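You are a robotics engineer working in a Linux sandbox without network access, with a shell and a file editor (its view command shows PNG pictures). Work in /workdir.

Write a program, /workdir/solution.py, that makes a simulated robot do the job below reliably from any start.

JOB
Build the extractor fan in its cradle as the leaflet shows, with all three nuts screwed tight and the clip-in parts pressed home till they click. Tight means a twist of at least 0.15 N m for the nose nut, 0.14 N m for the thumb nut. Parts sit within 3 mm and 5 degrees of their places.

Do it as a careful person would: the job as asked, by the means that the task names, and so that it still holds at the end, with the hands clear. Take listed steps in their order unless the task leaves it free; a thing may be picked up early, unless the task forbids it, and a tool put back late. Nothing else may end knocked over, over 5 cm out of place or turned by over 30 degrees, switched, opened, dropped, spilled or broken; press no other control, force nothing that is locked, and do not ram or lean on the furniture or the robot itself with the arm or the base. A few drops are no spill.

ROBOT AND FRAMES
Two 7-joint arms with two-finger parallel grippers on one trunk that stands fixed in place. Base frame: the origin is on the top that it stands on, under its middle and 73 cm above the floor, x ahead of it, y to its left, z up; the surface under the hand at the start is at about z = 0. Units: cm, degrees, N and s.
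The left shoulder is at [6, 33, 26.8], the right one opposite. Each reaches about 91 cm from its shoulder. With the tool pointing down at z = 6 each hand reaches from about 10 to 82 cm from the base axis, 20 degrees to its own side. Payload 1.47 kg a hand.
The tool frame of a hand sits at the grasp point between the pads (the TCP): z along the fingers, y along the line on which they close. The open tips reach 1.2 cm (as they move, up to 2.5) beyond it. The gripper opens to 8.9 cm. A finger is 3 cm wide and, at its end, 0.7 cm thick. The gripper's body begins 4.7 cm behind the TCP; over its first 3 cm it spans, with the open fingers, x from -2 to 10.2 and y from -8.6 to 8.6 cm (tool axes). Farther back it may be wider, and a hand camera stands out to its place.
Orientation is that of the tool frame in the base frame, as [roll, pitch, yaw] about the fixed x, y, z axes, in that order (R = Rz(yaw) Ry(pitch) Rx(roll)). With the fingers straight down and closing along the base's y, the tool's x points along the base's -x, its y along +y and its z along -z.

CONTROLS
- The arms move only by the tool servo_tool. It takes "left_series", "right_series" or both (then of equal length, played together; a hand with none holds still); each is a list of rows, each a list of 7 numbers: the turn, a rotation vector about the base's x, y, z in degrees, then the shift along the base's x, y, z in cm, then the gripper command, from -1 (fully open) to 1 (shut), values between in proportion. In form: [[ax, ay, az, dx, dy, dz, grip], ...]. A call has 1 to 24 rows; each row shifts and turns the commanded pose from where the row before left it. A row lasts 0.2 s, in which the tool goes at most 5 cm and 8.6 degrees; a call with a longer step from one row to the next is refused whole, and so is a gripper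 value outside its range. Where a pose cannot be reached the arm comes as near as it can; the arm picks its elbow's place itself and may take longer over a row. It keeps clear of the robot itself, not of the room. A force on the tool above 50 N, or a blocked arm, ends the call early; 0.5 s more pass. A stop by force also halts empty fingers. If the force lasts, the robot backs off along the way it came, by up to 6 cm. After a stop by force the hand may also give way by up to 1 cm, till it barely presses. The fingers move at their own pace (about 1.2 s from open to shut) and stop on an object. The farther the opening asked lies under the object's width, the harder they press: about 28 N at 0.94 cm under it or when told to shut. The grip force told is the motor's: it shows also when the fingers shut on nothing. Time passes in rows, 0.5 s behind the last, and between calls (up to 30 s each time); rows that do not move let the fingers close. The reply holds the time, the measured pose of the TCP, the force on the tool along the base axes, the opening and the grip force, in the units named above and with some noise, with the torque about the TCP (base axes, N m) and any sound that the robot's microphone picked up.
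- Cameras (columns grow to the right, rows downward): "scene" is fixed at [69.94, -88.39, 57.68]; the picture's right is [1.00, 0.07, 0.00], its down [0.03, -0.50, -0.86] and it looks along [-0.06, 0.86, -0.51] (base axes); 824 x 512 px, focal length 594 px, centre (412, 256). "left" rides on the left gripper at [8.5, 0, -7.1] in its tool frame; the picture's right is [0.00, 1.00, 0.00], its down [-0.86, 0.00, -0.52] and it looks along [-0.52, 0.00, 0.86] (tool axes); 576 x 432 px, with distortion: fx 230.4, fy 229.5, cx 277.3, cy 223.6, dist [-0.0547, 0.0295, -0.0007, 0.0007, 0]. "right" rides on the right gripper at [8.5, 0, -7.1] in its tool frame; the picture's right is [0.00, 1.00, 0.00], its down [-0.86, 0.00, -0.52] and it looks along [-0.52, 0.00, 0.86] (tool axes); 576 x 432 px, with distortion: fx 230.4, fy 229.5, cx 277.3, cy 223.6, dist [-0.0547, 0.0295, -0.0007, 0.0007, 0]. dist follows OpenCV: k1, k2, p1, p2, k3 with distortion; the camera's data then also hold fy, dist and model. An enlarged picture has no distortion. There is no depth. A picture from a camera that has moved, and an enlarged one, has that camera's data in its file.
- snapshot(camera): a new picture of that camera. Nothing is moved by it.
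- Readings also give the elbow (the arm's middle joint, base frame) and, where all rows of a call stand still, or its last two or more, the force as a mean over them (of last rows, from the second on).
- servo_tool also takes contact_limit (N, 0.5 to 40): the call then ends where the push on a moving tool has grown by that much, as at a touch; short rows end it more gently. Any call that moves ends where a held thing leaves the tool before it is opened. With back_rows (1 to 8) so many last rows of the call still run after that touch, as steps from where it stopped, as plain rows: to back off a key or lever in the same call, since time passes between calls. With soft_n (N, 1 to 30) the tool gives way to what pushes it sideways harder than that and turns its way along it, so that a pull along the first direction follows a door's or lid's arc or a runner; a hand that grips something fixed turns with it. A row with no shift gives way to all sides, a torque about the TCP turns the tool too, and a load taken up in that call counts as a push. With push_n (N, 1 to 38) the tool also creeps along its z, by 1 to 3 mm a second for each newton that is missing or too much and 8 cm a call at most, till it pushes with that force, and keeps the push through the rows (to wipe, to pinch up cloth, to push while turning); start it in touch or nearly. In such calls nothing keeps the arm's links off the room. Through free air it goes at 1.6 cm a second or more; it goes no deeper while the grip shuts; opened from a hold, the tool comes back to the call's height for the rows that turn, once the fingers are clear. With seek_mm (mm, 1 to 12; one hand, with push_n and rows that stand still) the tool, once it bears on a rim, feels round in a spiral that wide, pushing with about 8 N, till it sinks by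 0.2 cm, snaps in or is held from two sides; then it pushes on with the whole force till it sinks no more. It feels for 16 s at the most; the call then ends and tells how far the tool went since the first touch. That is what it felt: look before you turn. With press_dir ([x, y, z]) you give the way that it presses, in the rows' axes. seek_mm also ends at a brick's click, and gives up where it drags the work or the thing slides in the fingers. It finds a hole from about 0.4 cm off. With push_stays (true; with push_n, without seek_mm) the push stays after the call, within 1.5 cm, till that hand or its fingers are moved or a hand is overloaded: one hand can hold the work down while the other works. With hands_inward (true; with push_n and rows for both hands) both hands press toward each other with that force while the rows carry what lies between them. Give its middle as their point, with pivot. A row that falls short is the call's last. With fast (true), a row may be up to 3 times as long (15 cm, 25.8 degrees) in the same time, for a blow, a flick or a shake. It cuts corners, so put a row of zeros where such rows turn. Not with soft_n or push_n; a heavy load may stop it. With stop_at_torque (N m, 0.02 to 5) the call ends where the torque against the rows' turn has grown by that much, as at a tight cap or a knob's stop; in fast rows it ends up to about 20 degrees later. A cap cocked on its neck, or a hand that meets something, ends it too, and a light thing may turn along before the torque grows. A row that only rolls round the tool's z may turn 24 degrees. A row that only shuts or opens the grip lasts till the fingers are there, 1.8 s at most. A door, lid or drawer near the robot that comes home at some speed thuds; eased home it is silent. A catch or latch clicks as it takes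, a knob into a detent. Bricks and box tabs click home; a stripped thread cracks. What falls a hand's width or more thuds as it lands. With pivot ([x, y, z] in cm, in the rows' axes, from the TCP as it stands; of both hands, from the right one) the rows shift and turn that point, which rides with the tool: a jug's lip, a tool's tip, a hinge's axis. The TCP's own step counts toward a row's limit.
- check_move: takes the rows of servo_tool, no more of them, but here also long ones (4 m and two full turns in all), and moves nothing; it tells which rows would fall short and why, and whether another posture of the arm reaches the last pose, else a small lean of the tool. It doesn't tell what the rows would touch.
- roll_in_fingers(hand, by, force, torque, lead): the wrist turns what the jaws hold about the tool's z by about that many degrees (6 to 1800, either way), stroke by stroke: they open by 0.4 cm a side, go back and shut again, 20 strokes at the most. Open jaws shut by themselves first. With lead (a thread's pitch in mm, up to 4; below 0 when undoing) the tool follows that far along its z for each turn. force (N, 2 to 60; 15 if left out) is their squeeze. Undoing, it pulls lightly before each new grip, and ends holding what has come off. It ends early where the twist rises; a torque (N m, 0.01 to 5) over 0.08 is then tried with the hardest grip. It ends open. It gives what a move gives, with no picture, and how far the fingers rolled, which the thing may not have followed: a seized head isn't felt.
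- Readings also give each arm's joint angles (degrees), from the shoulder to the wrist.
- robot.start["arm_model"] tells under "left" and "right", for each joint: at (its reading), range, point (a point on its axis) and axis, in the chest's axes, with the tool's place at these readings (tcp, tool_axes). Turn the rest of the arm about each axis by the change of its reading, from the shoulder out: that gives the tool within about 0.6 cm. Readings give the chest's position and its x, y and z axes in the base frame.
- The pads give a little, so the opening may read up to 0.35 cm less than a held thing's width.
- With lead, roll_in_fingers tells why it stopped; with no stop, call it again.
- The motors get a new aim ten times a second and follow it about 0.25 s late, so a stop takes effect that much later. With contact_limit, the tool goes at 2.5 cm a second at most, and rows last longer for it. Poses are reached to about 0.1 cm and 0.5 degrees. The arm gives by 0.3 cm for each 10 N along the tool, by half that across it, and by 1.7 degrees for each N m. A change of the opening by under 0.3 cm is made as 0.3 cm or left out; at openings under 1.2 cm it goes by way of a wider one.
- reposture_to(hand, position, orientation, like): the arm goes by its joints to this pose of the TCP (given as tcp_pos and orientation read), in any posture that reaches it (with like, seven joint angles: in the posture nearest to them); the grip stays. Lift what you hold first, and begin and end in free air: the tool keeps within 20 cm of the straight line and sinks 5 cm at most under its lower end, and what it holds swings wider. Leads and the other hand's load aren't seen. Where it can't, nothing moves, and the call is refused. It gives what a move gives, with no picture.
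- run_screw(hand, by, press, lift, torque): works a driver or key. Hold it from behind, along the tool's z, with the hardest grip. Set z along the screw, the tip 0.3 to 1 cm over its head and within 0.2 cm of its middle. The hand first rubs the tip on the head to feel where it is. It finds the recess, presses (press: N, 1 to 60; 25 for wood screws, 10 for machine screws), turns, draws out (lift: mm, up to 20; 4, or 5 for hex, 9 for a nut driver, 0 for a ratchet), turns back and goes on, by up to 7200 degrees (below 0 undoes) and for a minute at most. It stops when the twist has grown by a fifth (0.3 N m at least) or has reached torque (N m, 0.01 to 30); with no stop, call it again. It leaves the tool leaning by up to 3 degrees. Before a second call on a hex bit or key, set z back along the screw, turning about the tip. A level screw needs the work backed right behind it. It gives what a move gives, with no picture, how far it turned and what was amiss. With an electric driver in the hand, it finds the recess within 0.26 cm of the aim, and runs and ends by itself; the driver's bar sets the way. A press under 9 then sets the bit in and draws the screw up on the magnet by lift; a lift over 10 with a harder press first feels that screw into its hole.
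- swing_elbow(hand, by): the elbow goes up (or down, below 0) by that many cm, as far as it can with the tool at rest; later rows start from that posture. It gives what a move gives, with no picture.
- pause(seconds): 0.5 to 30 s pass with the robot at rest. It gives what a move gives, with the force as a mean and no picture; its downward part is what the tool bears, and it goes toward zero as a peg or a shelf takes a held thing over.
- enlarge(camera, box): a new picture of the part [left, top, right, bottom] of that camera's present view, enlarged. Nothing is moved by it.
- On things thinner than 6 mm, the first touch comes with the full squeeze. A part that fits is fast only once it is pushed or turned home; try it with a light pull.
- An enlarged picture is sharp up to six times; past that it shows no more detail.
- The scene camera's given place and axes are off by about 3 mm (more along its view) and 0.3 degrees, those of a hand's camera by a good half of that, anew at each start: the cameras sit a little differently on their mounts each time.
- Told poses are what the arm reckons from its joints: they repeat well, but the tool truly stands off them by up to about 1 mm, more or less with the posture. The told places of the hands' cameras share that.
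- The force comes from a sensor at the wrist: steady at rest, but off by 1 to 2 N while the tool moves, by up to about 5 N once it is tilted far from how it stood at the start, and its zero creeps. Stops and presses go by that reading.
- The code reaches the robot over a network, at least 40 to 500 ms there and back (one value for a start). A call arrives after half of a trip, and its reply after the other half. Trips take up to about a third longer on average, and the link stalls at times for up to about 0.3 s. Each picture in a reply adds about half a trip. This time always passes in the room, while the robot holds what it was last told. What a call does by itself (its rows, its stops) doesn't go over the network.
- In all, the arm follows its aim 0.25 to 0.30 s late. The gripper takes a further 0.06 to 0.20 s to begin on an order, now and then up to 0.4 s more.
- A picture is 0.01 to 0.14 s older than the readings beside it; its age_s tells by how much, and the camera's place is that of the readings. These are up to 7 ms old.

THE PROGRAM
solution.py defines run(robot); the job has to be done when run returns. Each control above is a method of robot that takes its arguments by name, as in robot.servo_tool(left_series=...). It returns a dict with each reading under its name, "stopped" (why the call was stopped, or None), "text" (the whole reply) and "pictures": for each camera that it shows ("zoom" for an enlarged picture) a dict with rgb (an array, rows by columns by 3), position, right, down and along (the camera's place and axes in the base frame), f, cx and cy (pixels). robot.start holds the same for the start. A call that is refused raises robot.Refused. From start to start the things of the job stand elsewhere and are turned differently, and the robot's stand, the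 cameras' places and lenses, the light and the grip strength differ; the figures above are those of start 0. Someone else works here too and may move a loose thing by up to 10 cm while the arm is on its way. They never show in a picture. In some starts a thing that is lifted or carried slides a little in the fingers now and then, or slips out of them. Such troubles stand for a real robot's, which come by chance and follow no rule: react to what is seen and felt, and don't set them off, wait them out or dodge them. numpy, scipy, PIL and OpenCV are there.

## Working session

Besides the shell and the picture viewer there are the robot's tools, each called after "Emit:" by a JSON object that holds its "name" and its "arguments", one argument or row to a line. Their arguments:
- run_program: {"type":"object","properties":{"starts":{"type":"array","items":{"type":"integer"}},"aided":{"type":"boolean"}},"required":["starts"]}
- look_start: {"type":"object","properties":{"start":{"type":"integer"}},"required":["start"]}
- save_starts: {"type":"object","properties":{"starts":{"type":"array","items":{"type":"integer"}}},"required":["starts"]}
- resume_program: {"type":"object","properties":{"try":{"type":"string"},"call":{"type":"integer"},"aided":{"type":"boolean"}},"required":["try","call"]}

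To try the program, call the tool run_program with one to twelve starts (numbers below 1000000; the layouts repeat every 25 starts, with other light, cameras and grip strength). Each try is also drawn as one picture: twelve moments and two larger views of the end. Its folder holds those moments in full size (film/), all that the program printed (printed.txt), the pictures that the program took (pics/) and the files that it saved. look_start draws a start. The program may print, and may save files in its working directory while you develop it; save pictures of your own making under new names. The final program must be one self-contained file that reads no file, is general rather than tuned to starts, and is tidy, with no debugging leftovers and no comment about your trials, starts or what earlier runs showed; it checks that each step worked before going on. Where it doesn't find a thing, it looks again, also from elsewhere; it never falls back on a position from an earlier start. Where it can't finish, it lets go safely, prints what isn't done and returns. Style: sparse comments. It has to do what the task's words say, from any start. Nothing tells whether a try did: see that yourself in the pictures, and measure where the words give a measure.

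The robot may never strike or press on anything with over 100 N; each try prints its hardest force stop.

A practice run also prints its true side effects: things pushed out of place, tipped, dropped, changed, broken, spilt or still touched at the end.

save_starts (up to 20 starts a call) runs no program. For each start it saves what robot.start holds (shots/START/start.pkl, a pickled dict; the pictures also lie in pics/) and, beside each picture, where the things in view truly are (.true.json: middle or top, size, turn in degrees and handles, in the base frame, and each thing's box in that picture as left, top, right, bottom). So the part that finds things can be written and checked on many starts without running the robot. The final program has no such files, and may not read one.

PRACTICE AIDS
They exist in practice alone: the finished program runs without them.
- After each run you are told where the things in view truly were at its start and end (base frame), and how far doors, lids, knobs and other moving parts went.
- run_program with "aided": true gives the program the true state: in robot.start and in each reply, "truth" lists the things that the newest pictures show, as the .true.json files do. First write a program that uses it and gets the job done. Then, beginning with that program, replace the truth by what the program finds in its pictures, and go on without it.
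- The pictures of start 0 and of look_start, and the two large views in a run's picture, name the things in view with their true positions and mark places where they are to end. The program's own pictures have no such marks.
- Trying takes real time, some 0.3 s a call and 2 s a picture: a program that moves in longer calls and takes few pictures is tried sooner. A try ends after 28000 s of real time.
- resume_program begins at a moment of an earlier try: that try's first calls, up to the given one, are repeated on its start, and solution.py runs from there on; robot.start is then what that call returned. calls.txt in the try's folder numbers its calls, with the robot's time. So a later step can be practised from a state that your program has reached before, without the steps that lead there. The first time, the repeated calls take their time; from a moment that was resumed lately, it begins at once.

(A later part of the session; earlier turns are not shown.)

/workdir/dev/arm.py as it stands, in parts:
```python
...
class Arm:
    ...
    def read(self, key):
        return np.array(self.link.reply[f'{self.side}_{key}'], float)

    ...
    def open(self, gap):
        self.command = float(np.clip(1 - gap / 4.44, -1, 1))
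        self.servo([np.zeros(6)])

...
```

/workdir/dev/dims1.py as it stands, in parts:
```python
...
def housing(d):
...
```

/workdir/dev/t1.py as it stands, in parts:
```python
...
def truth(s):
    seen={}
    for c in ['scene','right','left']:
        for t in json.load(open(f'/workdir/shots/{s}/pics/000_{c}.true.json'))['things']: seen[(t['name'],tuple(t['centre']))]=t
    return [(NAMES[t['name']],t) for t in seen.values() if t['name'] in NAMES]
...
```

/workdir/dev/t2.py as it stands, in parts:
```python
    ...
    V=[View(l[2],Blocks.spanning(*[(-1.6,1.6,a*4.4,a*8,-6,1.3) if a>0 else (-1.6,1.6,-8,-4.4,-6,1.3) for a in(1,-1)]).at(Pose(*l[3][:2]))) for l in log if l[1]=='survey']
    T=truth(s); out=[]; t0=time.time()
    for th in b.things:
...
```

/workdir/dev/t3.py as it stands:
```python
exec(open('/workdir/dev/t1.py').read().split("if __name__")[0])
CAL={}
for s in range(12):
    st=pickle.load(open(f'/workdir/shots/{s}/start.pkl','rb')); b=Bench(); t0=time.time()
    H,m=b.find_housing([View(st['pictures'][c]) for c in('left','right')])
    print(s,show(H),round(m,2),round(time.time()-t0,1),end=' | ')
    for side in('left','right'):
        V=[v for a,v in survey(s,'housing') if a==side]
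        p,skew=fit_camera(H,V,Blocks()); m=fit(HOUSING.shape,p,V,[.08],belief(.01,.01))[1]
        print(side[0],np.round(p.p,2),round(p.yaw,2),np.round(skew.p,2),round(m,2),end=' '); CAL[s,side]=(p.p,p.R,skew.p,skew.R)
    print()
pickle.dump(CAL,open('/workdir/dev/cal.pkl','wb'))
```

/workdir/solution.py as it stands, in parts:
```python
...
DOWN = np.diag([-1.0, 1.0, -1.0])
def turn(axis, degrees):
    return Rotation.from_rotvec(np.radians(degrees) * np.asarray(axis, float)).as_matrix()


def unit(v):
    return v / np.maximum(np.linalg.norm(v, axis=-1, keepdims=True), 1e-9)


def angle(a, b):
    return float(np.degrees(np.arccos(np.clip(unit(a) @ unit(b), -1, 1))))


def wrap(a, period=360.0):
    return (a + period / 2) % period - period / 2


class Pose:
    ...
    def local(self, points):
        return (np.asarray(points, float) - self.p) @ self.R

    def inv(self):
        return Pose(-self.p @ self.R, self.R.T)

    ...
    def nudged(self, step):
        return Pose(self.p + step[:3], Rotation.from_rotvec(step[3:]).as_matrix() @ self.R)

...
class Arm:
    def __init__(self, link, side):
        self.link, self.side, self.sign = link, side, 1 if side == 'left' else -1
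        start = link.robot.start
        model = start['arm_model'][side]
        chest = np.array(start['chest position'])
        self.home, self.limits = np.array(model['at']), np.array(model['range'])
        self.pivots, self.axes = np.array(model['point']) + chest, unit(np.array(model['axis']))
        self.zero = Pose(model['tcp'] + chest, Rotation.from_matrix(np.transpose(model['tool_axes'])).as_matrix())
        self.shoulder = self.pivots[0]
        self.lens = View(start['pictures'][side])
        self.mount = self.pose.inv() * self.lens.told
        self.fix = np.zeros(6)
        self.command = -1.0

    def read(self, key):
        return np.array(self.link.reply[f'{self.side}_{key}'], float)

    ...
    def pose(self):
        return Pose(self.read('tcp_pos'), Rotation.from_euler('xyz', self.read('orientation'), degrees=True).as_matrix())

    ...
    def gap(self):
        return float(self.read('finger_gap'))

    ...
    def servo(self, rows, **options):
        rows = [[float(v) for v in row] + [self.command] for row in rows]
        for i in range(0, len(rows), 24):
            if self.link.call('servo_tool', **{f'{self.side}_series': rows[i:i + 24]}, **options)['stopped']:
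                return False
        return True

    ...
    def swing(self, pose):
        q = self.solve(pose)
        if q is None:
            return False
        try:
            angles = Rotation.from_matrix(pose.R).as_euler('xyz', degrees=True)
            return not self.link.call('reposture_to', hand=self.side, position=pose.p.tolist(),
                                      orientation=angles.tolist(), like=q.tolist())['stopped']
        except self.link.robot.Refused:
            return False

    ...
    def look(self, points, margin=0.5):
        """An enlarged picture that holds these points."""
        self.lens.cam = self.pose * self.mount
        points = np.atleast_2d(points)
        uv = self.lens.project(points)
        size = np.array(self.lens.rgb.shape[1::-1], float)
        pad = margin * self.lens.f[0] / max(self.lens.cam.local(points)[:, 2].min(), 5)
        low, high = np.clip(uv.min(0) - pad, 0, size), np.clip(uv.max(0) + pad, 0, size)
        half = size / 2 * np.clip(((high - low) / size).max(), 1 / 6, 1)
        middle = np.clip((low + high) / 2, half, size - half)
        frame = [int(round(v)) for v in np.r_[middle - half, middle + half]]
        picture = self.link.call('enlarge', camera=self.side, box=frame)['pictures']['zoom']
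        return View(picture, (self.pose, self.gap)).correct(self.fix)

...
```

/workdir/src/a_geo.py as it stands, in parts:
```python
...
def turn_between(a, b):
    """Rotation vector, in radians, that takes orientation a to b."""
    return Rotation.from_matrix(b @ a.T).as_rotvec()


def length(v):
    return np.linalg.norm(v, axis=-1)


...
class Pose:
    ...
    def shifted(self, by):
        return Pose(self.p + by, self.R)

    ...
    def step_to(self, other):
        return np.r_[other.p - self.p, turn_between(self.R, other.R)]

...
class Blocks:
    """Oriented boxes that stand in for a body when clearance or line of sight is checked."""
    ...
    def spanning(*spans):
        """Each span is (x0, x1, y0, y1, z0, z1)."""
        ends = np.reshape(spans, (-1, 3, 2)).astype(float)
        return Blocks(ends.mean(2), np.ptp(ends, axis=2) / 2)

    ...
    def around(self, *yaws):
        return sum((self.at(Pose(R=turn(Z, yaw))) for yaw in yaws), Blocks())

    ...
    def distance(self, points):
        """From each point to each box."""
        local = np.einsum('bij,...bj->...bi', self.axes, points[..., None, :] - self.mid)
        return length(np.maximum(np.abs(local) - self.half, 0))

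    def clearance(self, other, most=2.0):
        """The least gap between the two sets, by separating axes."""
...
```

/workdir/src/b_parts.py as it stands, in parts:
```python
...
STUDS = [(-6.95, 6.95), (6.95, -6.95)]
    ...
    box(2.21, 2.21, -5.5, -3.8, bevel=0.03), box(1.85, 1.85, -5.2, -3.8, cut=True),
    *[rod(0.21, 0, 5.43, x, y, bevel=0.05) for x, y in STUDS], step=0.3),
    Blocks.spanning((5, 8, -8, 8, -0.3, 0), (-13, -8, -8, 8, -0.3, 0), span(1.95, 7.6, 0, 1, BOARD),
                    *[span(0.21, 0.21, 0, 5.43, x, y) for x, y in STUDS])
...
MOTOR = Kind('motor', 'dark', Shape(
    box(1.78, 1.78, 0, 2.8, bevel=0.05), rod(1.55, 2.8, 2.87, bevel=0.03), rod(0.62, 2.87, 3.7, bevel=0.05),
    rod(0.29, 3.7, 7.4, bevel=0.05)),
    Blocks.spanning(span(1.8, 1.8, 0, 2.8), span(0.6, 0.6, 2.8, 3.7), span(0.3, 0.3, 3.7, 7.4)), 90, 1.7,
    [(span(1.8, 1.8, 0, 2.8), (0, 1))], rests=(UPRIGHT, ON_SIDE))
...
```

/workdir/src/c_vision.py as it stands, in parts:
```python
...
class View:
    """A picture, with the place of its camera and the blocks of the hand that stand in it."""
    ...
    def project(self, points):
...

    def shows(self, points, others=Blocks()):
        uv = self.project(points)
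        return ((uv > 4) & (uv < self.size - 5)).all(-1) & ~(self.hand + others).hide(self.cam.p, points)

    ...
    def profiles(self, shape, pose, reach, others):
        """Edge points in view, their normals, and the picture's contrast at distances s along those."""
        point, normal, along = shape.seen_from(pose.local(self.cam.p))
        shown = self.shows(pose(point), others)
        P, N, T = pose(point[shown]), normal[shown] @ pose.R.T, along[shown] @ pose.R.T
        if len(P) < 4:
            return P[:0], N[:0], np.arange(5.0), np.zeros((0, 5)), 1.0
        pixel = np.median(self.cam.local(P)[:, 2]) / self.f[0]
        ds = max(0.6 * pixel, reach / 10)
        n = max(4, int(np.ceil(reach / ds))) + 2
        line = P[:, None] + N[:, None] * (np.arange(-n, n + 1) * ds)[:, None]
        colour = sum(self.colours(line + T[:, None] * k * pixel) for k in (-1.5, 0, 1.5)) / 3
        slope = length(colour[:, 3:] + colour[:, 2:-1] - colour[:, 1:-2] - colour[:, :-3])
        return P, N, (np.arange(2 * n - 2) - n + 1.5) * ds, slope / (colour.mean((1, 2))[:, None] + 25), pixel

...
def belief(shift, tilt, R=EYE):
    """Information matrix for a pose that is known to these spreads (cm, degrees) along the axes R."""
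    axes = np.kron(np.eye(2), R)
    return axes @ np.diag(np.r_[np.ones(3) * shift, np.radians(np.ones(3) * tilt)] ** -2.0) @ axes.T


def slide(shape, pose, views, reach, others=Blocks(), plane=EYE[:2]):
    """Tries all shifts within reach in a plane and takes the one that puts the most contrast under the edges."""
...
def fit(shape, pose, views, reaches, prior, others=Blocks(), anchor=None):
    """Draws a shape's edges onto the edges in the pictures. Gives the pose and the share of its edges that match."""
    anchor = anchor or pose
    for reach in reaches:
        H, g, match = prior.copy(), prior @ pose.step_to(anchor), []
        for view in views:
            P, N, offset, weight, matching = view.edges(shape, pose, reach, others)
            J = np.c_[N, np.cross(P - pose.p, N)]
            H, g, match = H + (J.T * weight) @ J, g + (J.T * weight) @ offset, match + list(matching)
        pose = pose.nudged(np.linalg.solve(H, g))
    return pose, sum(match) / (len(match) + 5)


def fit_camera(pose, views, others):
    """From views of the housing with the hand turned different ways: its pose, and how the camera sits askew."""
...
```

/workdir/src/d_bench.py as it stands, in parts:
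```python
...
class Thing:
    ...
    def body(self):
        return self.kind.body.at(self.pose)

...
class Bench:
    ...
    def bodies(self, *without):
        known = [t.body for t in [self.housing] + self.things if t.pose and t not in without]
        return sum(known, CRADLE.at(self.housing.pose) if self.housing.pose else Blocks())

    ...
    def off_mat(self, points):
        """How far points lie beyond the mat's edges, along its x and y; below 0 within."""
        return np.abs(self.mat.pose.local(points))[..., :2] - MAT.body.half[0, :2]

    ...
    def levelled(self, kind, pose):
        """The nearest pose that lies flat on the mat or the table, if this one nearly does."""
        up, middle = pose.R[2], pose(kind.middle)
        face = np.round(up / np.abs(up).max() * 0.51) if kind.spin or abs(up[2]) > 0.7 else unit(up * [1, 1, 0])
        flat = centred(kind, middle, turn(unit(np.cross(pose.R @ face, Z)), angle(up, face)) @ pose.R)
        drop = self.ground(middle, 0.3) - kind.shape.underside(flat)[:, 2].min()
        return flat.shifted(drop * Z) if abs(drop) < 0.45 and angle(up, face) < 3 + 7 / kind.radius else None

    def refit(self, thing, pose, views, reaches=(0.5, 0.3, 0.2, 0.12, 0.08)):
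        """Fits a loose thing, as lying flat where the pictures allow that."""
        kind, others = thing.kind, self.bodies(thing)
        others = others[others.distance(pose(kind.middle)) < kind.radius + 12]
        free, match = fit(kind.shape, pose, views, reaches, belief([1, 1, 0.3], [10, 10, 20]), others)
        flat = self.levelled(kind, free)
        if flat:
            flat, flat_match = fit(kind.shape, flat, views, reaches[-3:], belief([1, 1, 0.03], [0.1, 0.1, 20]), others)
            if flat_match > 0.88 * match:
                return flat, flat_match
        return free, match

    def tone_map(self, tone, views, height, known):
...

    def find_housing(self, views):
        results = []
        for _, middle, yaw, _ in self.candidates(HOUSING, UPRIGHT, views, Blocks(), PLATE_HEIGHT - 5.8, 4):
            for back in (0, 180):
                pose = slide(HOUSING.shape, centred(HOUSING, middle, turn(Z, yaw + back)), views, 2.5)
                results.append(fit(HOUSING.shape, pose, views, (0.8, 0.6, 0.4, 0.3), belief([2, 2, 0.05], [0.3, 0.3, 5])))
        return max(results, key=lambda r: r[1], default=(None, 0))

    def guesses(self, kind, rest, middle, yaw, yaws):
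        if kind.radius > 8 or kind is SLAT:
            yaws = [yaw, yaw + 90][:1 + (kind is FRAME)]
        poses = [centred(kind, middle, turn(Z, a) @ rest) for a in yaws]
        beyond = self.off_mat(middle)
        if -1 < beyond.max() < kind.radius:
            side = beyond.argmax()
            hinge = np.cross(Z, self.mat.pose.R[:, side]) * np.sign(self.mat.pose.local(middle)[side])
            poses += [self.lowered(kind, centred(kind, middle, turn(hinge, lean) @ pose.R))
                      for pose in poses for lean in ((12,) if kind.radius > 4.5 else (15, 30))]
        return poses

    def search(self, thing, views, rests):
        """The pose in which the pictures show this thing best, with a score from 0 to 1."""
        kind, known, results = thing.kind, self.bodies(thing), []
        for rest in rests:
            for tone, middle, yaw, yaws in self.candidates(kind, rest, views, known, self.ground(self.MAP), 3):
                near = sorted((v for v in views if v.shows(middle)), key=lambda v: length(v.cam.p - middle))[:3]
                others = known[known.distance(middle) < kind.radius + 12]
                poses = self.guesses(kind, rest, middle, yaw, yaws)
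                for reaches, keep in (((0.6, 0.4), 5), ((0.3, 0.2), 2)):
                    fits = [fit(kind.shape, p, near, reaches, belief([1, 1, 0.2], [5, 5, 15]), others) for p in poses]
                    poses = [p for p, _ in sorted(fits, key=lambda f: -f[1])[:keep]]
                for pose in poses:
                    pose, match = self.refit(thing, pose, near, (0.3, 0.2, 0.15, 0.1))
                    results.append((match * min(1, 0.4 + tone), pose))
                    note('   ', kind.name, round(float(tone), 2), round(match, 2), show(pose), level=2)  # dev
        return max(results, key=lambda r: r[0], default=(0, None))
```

```bash
cd /workdir; python3 - <<'E'
s=open('src/b_parts.py').read()
s=s.replace("for x, y in STUDS], step=0.3),\n    Blocks.spanning((5, 8","""for x, y in STUDS], step=0.3,
    wires=[np.linspace([x, -7.4, 0], [x, 7.4, 0], 30) for x in (-13, 8)]
    + [np.linspace([-12.4, y, 0], [7.4, y, 0], 40) for y in (-7.97, 7.97)]),
    Blocks.spanning((5, 8""")
open('src/b_parts.py','w').write(s)
s=open('src/d_bench.py').read()
s=s.replace("for lean in ((12,) if kind.radius > 4.5 else (15, 30))]","for lean in ((12,) if kind.radius > 5 else (15, 30, 45))]")
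s=s.replace('''                poses = self.guesses(kind, rest, middle, yaw, yaws)
                for reaches, keep in (((0.6, 0.4), 5), ((0.3, 0.2), 2)):''','''                poses = [slide(kind.shape, p, near, 2 if kind is MOTOR else 1, others)
                         for p in self.guesses(kind, rest, middle, yaw, yaws)]
                for reaches, keep in (((0.4, 0.3), 5), ((0.3, 0.2), 2)):''')
open('src/d_bench.py','w').write(s)
s=open('dev/t2.py').read()
s=s.replace("    T=truth(s);","""    CAL=pickle.load(open('/workdir/dev/cal.pkl','rb'))
    for v,l in zip(V,[l for l in log if l[1]=='survey']):
        c=CAL[s,l[0]]; v.cam=(v.cam*Pose(c[2],c[3])).shifted(H.p-c[0])
    T=truth(s);""")
open('dev/t2.py','w').write(s)
E
python3 dev/t3.py | cut -c1-60 | head -3; (python3 dev/t2.py 0 1 2 3 4 5 > /tmp/a.txt &  python3 dev/t2.py 6 7 8 9 10 11 > /tmp/b.txt; wait); cat /tmp/a.txt /tmp/b.txt
```

```text
0 [55.64 -7.53  7.03] [ 0.1 -1.1  0. ] 0.58 2.0 | l [55.16 -
1 [55.29 -7.66  6.87] [ 0.  -0.3  0. ] 0.73 2.0 | l [55.27 -
2 [55.48 -7.38  7.26] [ 0.4 -0.1  0. ] 0.79 2.0 | l [55.36 -
start 0 11.0 s
   slat score 0.88 err 0.19 tilt 8/0 at [48.8, 27.5, 2.0]
   slat score 0.82 err 0.08 tilt 76/90 at [51.7, 30.3, 1.7]
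   nose nut score 0.80 err 0.09 tilt 13/0 at [69.0, 8.3, 2.2]
   terminal block score 0.31 err 34.74 tilt 89/90 at [39.1, -10.1, 2.0]
   timer module score 0.57 err 29.12 tilt 90/90 at [67.8, -13.0, 1.8]
start 1 9.4 s
   slat score 0.90 err 0.16 tilt 9/0 at [48.8, 27.5, 2.0]
   slat score 0.86 err 0.09 tilt 96/90 at [56.0, 24.6, 1.7]
   motor score 0.32 err 21.73 tilt 53/31 at [72.3, -6.0, 4.0]
   nose nut score 0.36 err 49.71 tilt 0/0 at [70.7, 15.5, 1.0]
   capacitor score 0.52 err 24.97 tilt 90/90 at [38.7, -17.6, 2.1]
   timer module score 0.91 err 0.48 tilt 87/90 at [55.8, -19.8, 1.8]
   pilot lens score 0.87 err 0.48 tilt 2/0 at [36.3, -33.9, 0.8]
start 2 10.8 s
   slat score 0.90 err 0.16 tilt 8/0 at [48.8, 27.5, 2.0]
   motor score 0.72 err 0.54 tilt 17/24 at [72.3, 33.0, 4.1]
   terminal block score 0.91 err 0.59 tilt 90/90 at [70.1, -42.8, 1.6]
   timer module score 0.94 err 0.60 tilt 89/90 at [38.0, -43.7, 1.8]
start 3 10.8 s
   slat score 0.93 err 0.13 tilt 4/0 at [53.3, 27.5, 2.0]
   slat score 0.91 err 0.27 tilt 8/0 at [48.8, 27.5, 2.0]
   slat score 0.81 err 0.10 tilt 5/0 at [57.8, 27.5, 2.0]
   terminal block score 0.90 err 0.57 tilt 91/90 at [42.5, -44.0, 2.0]
   capacitor score 0.81 err 0.33 tilt 95/90 at [35.2, -37.4, 0.9]
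   timer module score 0.95 err 0.55 tilt 90/90 at [29.2, -34.8, 0.6]
   pilot lens score 0.88 err 0.22 tilt 11/0 at [68.8, -31.3, 2.0]
start 4 8.8 s
   slat score 0.91 err 0.07 tilt 6/0 at [57.3, 27.5, 2.0]
   slat score 0.87 err 0.06 tilt 6/0 at [52.8, 27.5, 2.0]
   slat score 0.86 err 0.17 tilt 8/0 at [48.3, 27.5, 2.0]
   motor score 0.49 err 25.83 tilt 0/0 at [49.8, 8.0, 4.9]
   timer module score 0.92 err 0.51 tilt 91/90 at [49.4, -43.4, 1.8]
   pilot lens score 0.95 err 0.12 tilt 12/0 at [54.7, -43.5, 2.0]
start 5 10.5 s
   slat score 0.90 err 0.19 tilt 12/0 at [53.3, 27.5, 2.0]
   slat score 0.86 err 0.11 tilt 9/0 at [48.8, 27.5, 2.0]
   motor score 0.46 err 0.76 tilt 29/31 at [72.2, 9.6, 4.0]
   nose nut score 0.76 err 0.77 tilt 3/0 at [69.1, 25.9, 2.2]
   terminal block score 0.84 err 0.75 tilt 91/90 at [39.3, -44.0, 2.0]
   timer module score 0.91 err 0.77 tilt 93/90 at [65.2, -44.0, 1.8]
   pilot lens score 0.83 err 0.27 tilt 16/0 at [48.8, -40.3, 2.0]
start 6 9.9 s
   slat score 0.94 err 0.09 tilt 5/0 at [53.3, 27.5, 2.0]
   slat score 0.91 err 0.19 tilt 8/0 at [48.8, 27.5, 2.0]
   slat score 0.81 err 0.12 tilt 5/0 at [57.8, 27.5, 2.0]
   motor score 0.25 err 29.96 tilt 4/23 at [72.4, -3.5, 4.1]
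   nose nut score 0.78 err 0.12 tilt 9/0 at [68.1, 25.8, 2.2]
   terminal block score 0.90 err 0.84 tilt 94/90 at [33.5, -34.7, 0.8]
   timer module score 0.85 err 1.22 tilt 80/90 at [69.1, -30.2, 1.8]
   pilot lens score 0.94 err 0.33 tilt 12/0 at [54.5, -43.4, 2.0]
start 7 10.5 s
   slat score 0.92 err 0.16 tilt 4/0 at [53.3, 27.5, 2.0]
   slat score 0.92 err 0.18 tilt 5/0 at [57.8, 27.5, 2.0]
   slat score 0.89 err 0.16 tilt 8/0 at [48.8, 27.5, 2.0]
   thumb nut score 0.83 err 0.08 tilt 8/0 at [47.3, 13.2, 2.1]
   capacitor score 0.83 err 0.55 tilt 91/90 at [52.0, -40.7, 2.1]
   timer module score 0.90 err 0.87 tilt 90/90 at [68.7, -19.3, 1.8]
   pilot lens score 0.85 err 0.20 tilt 12/0 at [67.9, -28.2, 2.0]
start 8 9.9 s
   slat score 0.90 err 0.18 tilt 12/0 at [53.3, 27.5, 2.0]
   slat score 0.94 err 0.16 tilt 9/0 at [48.8, 27.5, 2.0]
   nose nut score 0.80 err 0.14 tilt 11/0 at [65.2, 7.1, 2.2]
   terminal block score 0.92 err 1.04 tilt 103/90 at [61.1, -43.9, 2.0]
   capacitor score 0.82 err 0.47 tilt 84/90 at [68.1, -35.4, 2.1]
   timer module score 0.90 err 0.70 tilt 90/90 at [67.7, -27.3, 1.8]
   pilot lens score 0.35 err 50.68 tilt 8/0 at [68.3, -14.9, 2.0]
start 9 10.2 s
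   slat score 0.90 err 0.14 tilt 9/0 at [48.8, 27.5, 2.0]
   thumb nut score 0.78 err 0.15 tilt 14/0 at [52.8, 14.4, 2.1]
   timer module score 0.89 err 1.12 tilt 93/90 at [44.3, -41.0, 1.8]
start 10 10.5 s
   timer module score 0.96 err 0.82 tilt 91/90 at [35.5, -45.6, 1.8]
   pilot lens score 0.89 err 0.22 tilt 13/0 at [51.5, -44.6, 2.0]
start 11 11.3 s
   slat score 0.93 err 0.17 tilt 9/0 at [48.8, 27.5, 2.0]
   slat score 0.81 err 0.07 tilt 100/90 at [53.5, 30.5, 1.7]
   nose nut score 0.81 err 0.21 tilt 27/34 at [70.5, 0.3, 1.6]
   terminal block score 0.94 err 0.69 tilt 90/90 at [38.9, -44.6, 2.0]
   timer module score 0.91 err 0.52 tilt 110/69 at [69.9, -39.7, 1.5]
```

```bash
cd /workdir; python3 - <<'E'
s=open('src/c_vision.py').read()
s=s.replace('''            H, g, match = H + (J.T * weight) @ J, g + (J.T * weight) @ offset, match + list(matching)
''','''            # Blur and glare make a thing look a little larger or smaller; that must not pass for distance.
            swell = weight @ J / (weight.sum() + (0.01 + 0.5 * view.pixel(pose.p)) ** -2)
            H, g, match = H + ((J - swell).T * weight) @ J, g + ((J - swell).T * weight) @ offset, match + list(matching)
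''')
s=s.replace('''    def shows(self''','''    def pixel(self, point):
        return self.cam.local(point)[2] / self.f[0]

    def shows(self''')
s=s.replace("pixel = np.median(self.cam.local(P)[:, 2]) / self.f[0]","pixel = self.pixel(P.mean(0))")
open('src/c_vision.py','w').write(s)
s=open('src/d_bench.py').read()
s=s.replace("return flat.shifted(drop * Z) if abs(drop) < 0.45 and angle(up, face) < 3 + 7 / kind.radius else None",
"return flat.shifted(drop * Z) if abs(drop) < 0.6 and angle(up, face) < 20 else None")
s=s.replace('''            if flat_match > 0.88 * match:''','''            propped = (np.abs(self.off_mat(flat(kind.middle)).max()) < kind.radius
                       or kind.body.at(flat).clearance(others) < 0.1)
            if flat_match > (0.92 if propped else 0.75) * match:''')
s=s.replace('''    def find_housing(''','''    def find_clutter(self, views):
        """The leaflet, as a slope that rises toward the robot, and the cloth beside it."""
        self.clutter, known = Blocks(), self.bodies()
        table = self.mat.pose.p[2] - MAT_HEIGHT
        near = self.mat.pose.local(self.MAP)[..., 0] < -MAT.body.half[0, 0] - 0.5
        for tone in ('grey', 'yellow'):
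            patch = cv2.morphologyEx(((self.tone_map(tone, views, table, known) > 0.45) & near).astype(np.uint8),
                                     cv2.MORPH_CLOSE, np.ones((3, 3)))
            _, labels, stats, _ = cv2.connectedComponentsWithStats(cv2.morphologyEx(patch, cv2.MORPH_OPEN, np.ones((5, 5))))
            large = 1 + np.flatnonzero(stats[1:, cv2.CC_STAT_AREA] * self.CELL ** 2 > 18)
            x, y, _ = self.MAP[np.isin(labels, large)].T
            if len(x) and tone == 'grey':
                foot = y[x > x.max() - 6]
                slope = Blocks.spanning((-2, 0, foot.min() - 1, foot.max() + 1, 0, 38))
                self.clutter += slope.at(Pose([x.max() + 0.5, 0, table], turn(Y, -36)))
            elif len(x):
                for row in np.unique(x // 2):
                    band = y[x // 2 == row]
                    self.clutter += Blocks.spanning((2 * row, 2 * row + 2, band.min(), band.max(), table, table + 3.5))

    def find_housing(''')
open('src/d_bench.py','w').write(s)
E
cat > src/e_arm.py <<'E'


# ---------------------------------------------------------------- the arms

class Trouble(Exception):
    """A step didn't go as expected; the job looks again and tries anew."""


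class Link:
    """The robot, its latest readings, and a count of the clicks that it has heard."""

    def __init__(self, robot):
        self.robot, self.reply, self.clicks = robot, robot.start, 0

    def call(self, name, **arguments):
        self.reply = {**self.reply, **getattr(self.robot, name)(**arguments)}
        heard = [line for line in self.reply['text'].splitlines() if line.startswith('heard')]
        self.clicks += any('snap' in line or 'click' in line for line in heard)
        note_call(name, arguments, self.reply, heard)  # dev
        return self.reply


def tip_reach(gap):
    return np.sqrt(5.5 ** 2 - (gap / 2 - 0.93) ** 2) - 3.03


def fingers(gap):
    g, tip = gap / 2, tip_reach(gap)
    return Blocks.spanning((-1.55, 1.55, g, g + 0.65, tip - 3.9, tip), (-0.8, 0.8, g, g + 1.15, tip - 3.9, tip - 1.3),
                           (-1.55, 1.55, g, g + 1.6, tip - 5.3, tip - 3.9),
                           (-1.5, 1.5, g, g + 3.4, tip - 8, tip - 5.3)).around(0, 180)


PALM = Blocks.spanning((-2.3, 2.3, -5.5, 5.5, -8, -4.5), (-4.2, 4.2, -5.5, 5.5, -18, -7.5), (-8, -4, -4, 4, -16, -8.6),
                       (2, 11.2, -3.2, 3.2, -11, -5.1), (-5.5, 5.5, -5.5, 5.5, -30, -18))
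STILL = np.zeros(6)


class Arm:
    def __init__(self, link, side):
        self.link, self.side, self.sign = link, side, 1 if side == 'left' else -1
        start = link.robot.start
        model, chest = start['arm_model'][side], np.array(start['chest position'])
        self.home, self.axes = np.array(model['at']), unit(np.array(model['axis']))
        self.pivots = np.array(model['point']) + chest
        self.zero = Pose(model['tcp'] + chest, Rotation.from_matrix(np.transpose(model['tool_axes'])).as_matrix())
        self.shoulder = self.pivots[0]
        self.offset, self.skew = np.zeros(3), Pose()
        self.lens = View(start['pictures'][side])
        self.mount = self.pose.inv() * self.lens.cam
        self.command, self.solved = -1.0, {}
        self.held = self.hold = None

    def read(self, key):
        return np.array(self.link.reply[f'{self.side}_{key}'], float)

    @property
    def pose(self):
        R = Rotation.from_euler('xyz', self.read('orientation'), degrees=True).as_matrix()
        return Pose(self.read('tcp_pos') + self.offset, R)

    @property
    def gap(self):
        return float(self.read('finger_gap'))

    def forward(self, q):
        """The tool's pose, and each joint's place and axis."""
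        R, p, pivots, axes = EYE, 0, [], []
        for pivot, axis, spin in zip(self.pivots, self.axes,
                                     Rotation.from_rotvec(self.axes * np.radians(q - self.home)[:, None]).as_matrix()):
            pivots.append(R @ pivot + p)
            axes.append(R @ axis)
            R = R @ spin
            p = pivots[-1] - R @ pivot
        return Pose(p, R) * self.zero, np.array(pivots), np.array(axes)

    def solve(self, pose):
        """Joint angles with the elbow straight up, or None where the pose is not within easy reach."""
        key = np.round(np.r_[pose.p, 20 * pose.R.ravel()], 1).tobytes()
        if key not in self.solved:
            self.solved[key] = self._solve(pose)
        return self.solved[key]

    def _solve(self, pose):
        wrist = pose([0, 0, -24.5]) - self.shoulder
        if length(wrist) > 73:
            return None
        bearing = -self.sign * np.degrees(np.arctan2(wrist[1], wrist[0]))
        q = np.array([bearing, 15, 0, 95, 0, 70, wrap(bearing - 180 + self.sign * Pose(R=pose.R @ DOWN).yaw)])
        free = [0, 1, 3, 4, 5, 6]
        for _ in range(16):
            now, pivots, axes = self.forward(q)
            error = now.step_to(pose) / [30, 30, 30, 1, 1, 1]
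            if np.abs(error).max() < 1e-3:
                q[6] = wrap(q[6])
                easy = 34 < q[3] < 160 and abs(q[4]) < 110 and 15 < q[5] < 160 and abs(q[6]) < 150 and abs(q[1]) < 100
                return q if easy else None
            J = np.c_[np.cross(axes, now.p - pivots) / 30, axes].T[:, free]
            step = np.degrees(np.linalg.solve(J.T @ J + 1e-3 * np.eye(6), J.T @ error))
            q[free] += step * min(1, 25 / np.abs(step).max())
        return None

    def forearm(self, q):
        elbow, wrist = self.forward(q)[1][3:5]
        along = unit(wrist - elbow)
        across = unit(np.cross(along, Z))
        return Blocks((elbow + wrist) / 2, [length(wrist - elbow) / 2 + 5, 6, 6], [along, across, np.cross(along, across)])

    def servo(self, rows, **options):
        """Plays rows of (turn, shift); tells whether they ran to their end."""
        rows = [[float(v) for v in row] + [self.command] for row in rows]
        for i in range(0, len(rows), 24):
            if self.link.call('servo_tool', **{f'{self.side}_series': rows[i:i + 24]}, **options)['stopped']:
                return False
        return True

    def move(self, pose, step=3.0, **options):
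        shift, rotation = pose.p - self.pose.p, np.degrees(turn_between(self.pose.R, pose.R))
        n = int(np.ceil(max(length(shift) / step, length(rotation) / 7, 1e-6)))
        return self.servo([np.r_[rotation, shift] / n] * n, **options)

    def shift(self, by, step=3.0, **options):
        return self.move(self.pose.shifted(by), step, **options)

    def swing(self, pose):
        """Goes by the joints, which also puts the elbow up again."""
        angles = Rotation.from_matrix(pose.R).as_euler('xyz', degrees=True)
        try:
            return not self.link.call('reposture_to', hand=self.side, position=(pose.p - self.offset).tolist(),
                                      orientation=angles.tolist(), like=self.solve(pose).tolist())['stopped']
        except self.link.robot.Refused:
            note('refused', show(pose))  # dev
            return self.move(pose)

    def set_gap(self, gap):
        self.command = float(np.clip(1 - gap / 4.44, -1, 1))
        self.servo([STILL])

    def look(self, points, margin=0.5):
        """An enlarged picture that holds these points."""
        self.lens.cam, size = self.pose * self.mount, self.lens.size
        points = np.atleast_2d(points)
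        uv = self.lens.project(points)
        pad = margin * self.lens.f[0] / max(self.lens.cam.local(points)[:, 2].min(), 5)
        low, high = np.clip(uv.min(0) - pad, 0, size), np.clip(uv.max(0) + pad, 0, size)
        half = size / 2 * np.clip(((high - low) / size).max(), 1 / 6, 1)
        middle = np.clip((low + high) / 2, half, size - half)
        frame = [int(round(v)) for v in np.r_[middle - half, middle + half]]
        picture = self.link.call('enlarge', camera=self.side, box=frame)['pictures']['zoom']
        view = View(picture, (fingers(self.gap) + PALM[:1]).at(self.pose))
        view.cam = (view.cam * self.skew).shifted(self.offset)
        return view

    def viewpoints(self, target, eye):
        """Tool poses that put the camera at the eye with the target in free view, the most upright first."""
        sight, poses = unit(target - eye), []
        for yaw, slant in product(range(0, 360, 20), (12, 25)):
            y = unit(np.cross(sight, turn(Z, yaw) @ X))
            z = turn(y, slant) @ sight
            R = np.c_[np.cross(y, z), y, z]
            cost = angle(z, -Z) + slant + 12 * abs(y[0]) + 0.06 * abs(wrap(yaw))
            poses.append((cost, Pose(eye - R @ self.mount.p, R)))
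        return [pose for _, pose in sorted(poses, key=lambda c: c[0])]
E
cat > src/f_job.py <<'E'


# ---------------------------------------------------------------- getting about and looking

def square(middle, hx, hy):
    return middle + CORNERS[::2] * [hx, hy, 0]


class Worker:
    def __init__(self, robot):
        self.link, self.bench = Link(robot), Bench()
        self.arms = [Arm(self.link, side) for side in ('left', 'right')]

    def other(self, arm):
        return self.arms[arm is self.arms[0]]

    def arms_for(self, point):
        return sorted(self.arms, key=lambda arm: length(point - arm.shoulder))

    def hand(self, arm):
        """The hand with what it holds, in the tool's frame."""
        blocks = fingers(arm.gap) + PALM
        return blocks + arm.held.kind.body.at(arm.hold.inv()) if arm.held else blocks

    def reachable(self, arm, pose, height):
        """The pose raised to a height, and drawn toward the shoulder as far as that needs."""
        inward = unit((arm.shoulder - pose.p) * [1, 1, 0])
        raised = (pose.shifted(max(height - pose.p[2], 0) * Z + k * inward) for k in range(0, 14, 2))
        return next((p for p in raised if arm.solve(p) is not None), None)

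    def travel(self, arm, goal):
        """From free air to free air, as low as the way allows."""
        obstacles, hand, now = self.bench.obstacles(arm.held), self.hand(arm), arm.pose

        def room(poses):
            return min(hand.at(pose).clearance(obstacles, 3.0) for pose in poses)
        step, joints = now.step_to(goal), arm.read('joint angles')
        enough = min(2.5, room([now, goal]) - 0.05)
        if length(step[:3]) < 15 and np.abs(joints - arm.solve(goal)).max() < 35 and abs(joints[2]) < 12 and \
                room(now.nudged(step * k) for k in np.linspace(0, 1, 8)) >= enough:
            arrived = arm.move(goal)
        else:
            for height in (0, 12, 16, 20, 24, 28, 33, 38):
                a = now if now.p[2] >= height else self.reachable(arm, now, height) or now.shifted((height - now.p[2]) * Z)
                b = self.reachable(arm, goal, height) or goal
                first = joints if a is now or arm.solve(a) is None else arm.solve(a)
                if room(arm.forward(q)[0] for q in np.linspace(first, arm.solve(b), 20)) > 2.5:
                    break
            arrived = ((a is now or arm.move(a)) and arm.swing(b) and (length(b.p - goal.p) < 0.1 or arm.move(goal)))
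        if not arrived:
            raise Trouble(f'the {arm.side} arm was stopped on its way')

    def park(self, arm):
        rest = Pose([34, 50 * arm.sign, 34], turn(Z, 130 * arm.sign) @ DOWN)
        if length(arm.pose.p - rest.p) > 3:
            self.travel(arm, rest)

    def go(self, arm, goal):
        self.park(self.other(arm))
        self.travel(arm, goal)

    def view_from(self, eye, points, arms=None, margin=0.5):
        target = np.atleast_2d(points).mean(0)
        obstacles = self.bench.obstacles()
        for nearer in (0, 0.15, 0.3):
            for arm in arms or self.arms_for(target):
                for pose in arm.viewpoints(target, eye + nearer * (arm.shoulder - eye) * [1, 1, 0]):
                    q = arm.solve(pose)
                    if q is not None and (self.hand(arm).at(pose) + arm.forearm(q)).clearance(obstacles, 3) > 2.5:
                        self.go(arm, pose)
                        return arm.look(points, margin)
        raise Trouble('no place to look from')

    def find_station(self):
        """Finds the housing, and sets each hand's camera and reckoning by it."""
        bench, views = self.bench, [View(self.link.robot.start['pictures'][arm.side]) for arm in self.arms]
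        pose, match = bench.find_housing(views)
        for arm, yaw in product(self.arms, (90, 180)):
            if match < 0.5:
                arm.swing(Pose([45, 12 * arm.sign, 36], turn(Z, yaw * arm.sign) @ DOWN))
                pose, match = bench.find_housing([View(self.link.call('snapshot', camera=arm.side)['pictures'][arm.side])])
        if match < 0.5:
            raise Trouble('the housing is not to be seen')
        bench.housing.pose, bench.mat.pose = pose, pose * MAT_UNDER_HOUSING
        found = []
        for arm in self.arms:
            views = []
            for yaw, lean in ((45, 0), (160, 15), (270, -10)):
                R = turn(Z, arm.sign * yaw) @ turn(Y, lean) @ DOWN
                eye = pose([-2.5, 0, 0]) - 30 * R @ turn(Y, -20) @ Z
                self.go(arm, self.reachable(arm, Pose(eye - R @ arm.mount.p, R), 0))
                views.append(arm.look(pose(square(-2.5 * X, 10.5, 8))))
            seen, arm.skew = fit_camera(pose, views, Blocks())
            if fit(HOUSING.shape, seen, views, [0.08], belief(0.01, 0.01))[1] < 0.6:
                raise Trouble('the pictures of the housing disagree')
            found.append(seen)
        pose = found[0].nudged(found[0].step_to(found[1]) / 2)
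        bench.housing.pose = Pose(pose.p, turn(Z, pose.yaw))
        bench.mat.pose = bench.housing.pose * MAT_UNDER_HOUSING
        for arm, seen in zip(self.arms, found):
            arm.offset = pose.p - seen.p

    def scan(self, middle, turned=0):
        """Two pictures of a patch of the bench, from different sides."""
        ways = [turn(Z, turned) @ [k * 10, k * 4, 0] + 35 * Z for k in (1, -1)]
        return [self.view_from(middle + way, square(middle, 12.5, 17), margin=0) for way in ways]

    def cells(self):
        return [self.bench.mat.pose([x, y, 0]) for x, y in ((-13, -31), (10, -31), (10, 0), (-13, 0), (-13, 31), (10, 31))]
E
cat > src/z_dev.txt <<'E'


# ---- dev hooks
import pickle, time, sys, os
np.set_printoptions(precision=2, suppress=True, linewidth=170)
LEVEL = 1
def show(p): return f"{np.round(p.p,2)} {np.round(Rotation.from_matrix(p.R).as_euler('xyz',degrees=True),1)}"
LOG = open('log.txt', 'w')
def note(*a, level=1): print(*a, file=LOG, flush=True)
def note_call(name, arguments, reply, heard):
    if reply.get('stopped') and name != 'enlarge': note('    stopped:', reply['stopped'][:110])
    if heard: note('   ', heard)
def pack(v): return dict(rgb=v.image.astype(np.uint8), position=v.cam.p, right=v.cam.R[:,0], down=v.cam.R[:,1], along=v.cam.R[:,2], f=v.f[0], fy=v.f[1], cx=v.centre[0]+.5, cy=v.centre[1]+.5, hand=(v.hand.mid, v.hand.half, v.hand.axes))
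E
cat > dev/e11.py <<'E'
def run(robot):
    w = Worker(robot); w.find_station()
    V = [v for c in w.cells() for v in w.scan(c)]
    pickle.dump(((w.bench.housing.pose.p, w.bench.housing.pose.R), [pack(v) for v in V]), open('log.pkl', 'wb'))
E
cat > build.sh <<'E'
#!/bin/bash
# build.sh [extra dev files]: dev build; build.sh final: clean build
cd /workdir
if [ "$1" = final ]; then cat src/[a-y]_*.py | grep -v '  # dev$' > solution.py; else cat src/[a-y]_*.py src/z_dev.txt "$@" > solution.py; fi
python3 -m py_compile solution.py && wc -l solution.py
E
chmod +x build.sh; ./build.sh dev/e11.py
```

```text
949 solution.py
```

Emit:
{"name": "run_program", "arguments": {
  "starts": [0]
}}

```text
start 0: the program ran to its end; ended at 82 s after 39 calls; force stops 0; side effects: none; picture: runs/017_start0/film.png
truly, at the start (base frame, cm): fan motor middle [67.7, 27.2, 4.9], turned 98.0 degrees; impeller middle [41.5, 14.4, 2.6], turned 9.0 degrees; front frame middle [47.3, -29.5, 3.4], turned 90.0 degrees; motor hood middle [52.5, 14.9, 2.2], turned 24.0 degrees; nose nut middle [69.0, 8.3, 2.2], turned 140.0 degrees; terminal block middle [39.1, -10.1, 2.0], turned 23.0 degrees; capacitor middle [35.6, -32.7, 0.9], turned 48.0 degrees; timer module middle [67.8, -13.0, 1.8], turned -31.0 degrees; wiring cover middle [64.6, -25.8, 3.0], turned -121.0 degrees; pilot lens middle [66.3, -40.5, 2.0], turned -75.0 degrees; thumb nut middle [63.3, 12.0, 2.1], turned 90.0 degrees; thumb nut middle [60.5, 17.4, 2.1], turned 105.0 degrees; grille slat middle [62.3, 27.5, 2.0], turned 90.0 degrees; grille slat middle [57.8, 27.5, 2.0], turned 90.0 degrees; grille slat middle [51.7, 30.3, 1.7], turned -96.0 degrees; grille slat middle [48.8, 27.5, 2.0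], turned 90.0 degrees
truly, at the end (base frame, cm): fan motor middle [67.7, 27.2, 4.9], turned 98.0 degrees; impeller middle [41.5, 14.4, 2.6], turned 9.0 degrees; front frame middle [47.3, -29.5, 3.4], turned 90.0 degrees; motor hood middle [52.5, 14.9, 2.2], turned 24.0 degrees; nose nut middle [69.0, 8.3, 2.2], turned 140.0 degrees; terminal block middle [39.1, -10.1, 2.0], turned 23.0 degrees; capacitor middle [35.6, -32.7, 0.9], turned 48.0 degrees; timer module middle [67.8, -13.0, 1.8], turned -31.0 degrees; wiring cover middle [64.6, -25.8, 3.0], turned -121.0 degrees; pilot lens middle [66.3, -40.5, 2.0], turned -75.0 degrees; thumb nut middle [63.3, 12.0, 2.1], turned 90.0 degrees; thumb nut middle [60.5, 17.4, 2.1], turned 105.0 degrees; grille slat middle [62.3, 27.5, 2.0], turned 90.0 degrees; grille slat middle [57.8, 27.5, 2.0], turned 90.0 degrees; grille slat middle [51.7, 30.3, 1.7], turned -96.0 degrees; grille slat middle [48.8, 27.5, 2.0], turned 90.0 degrees
```

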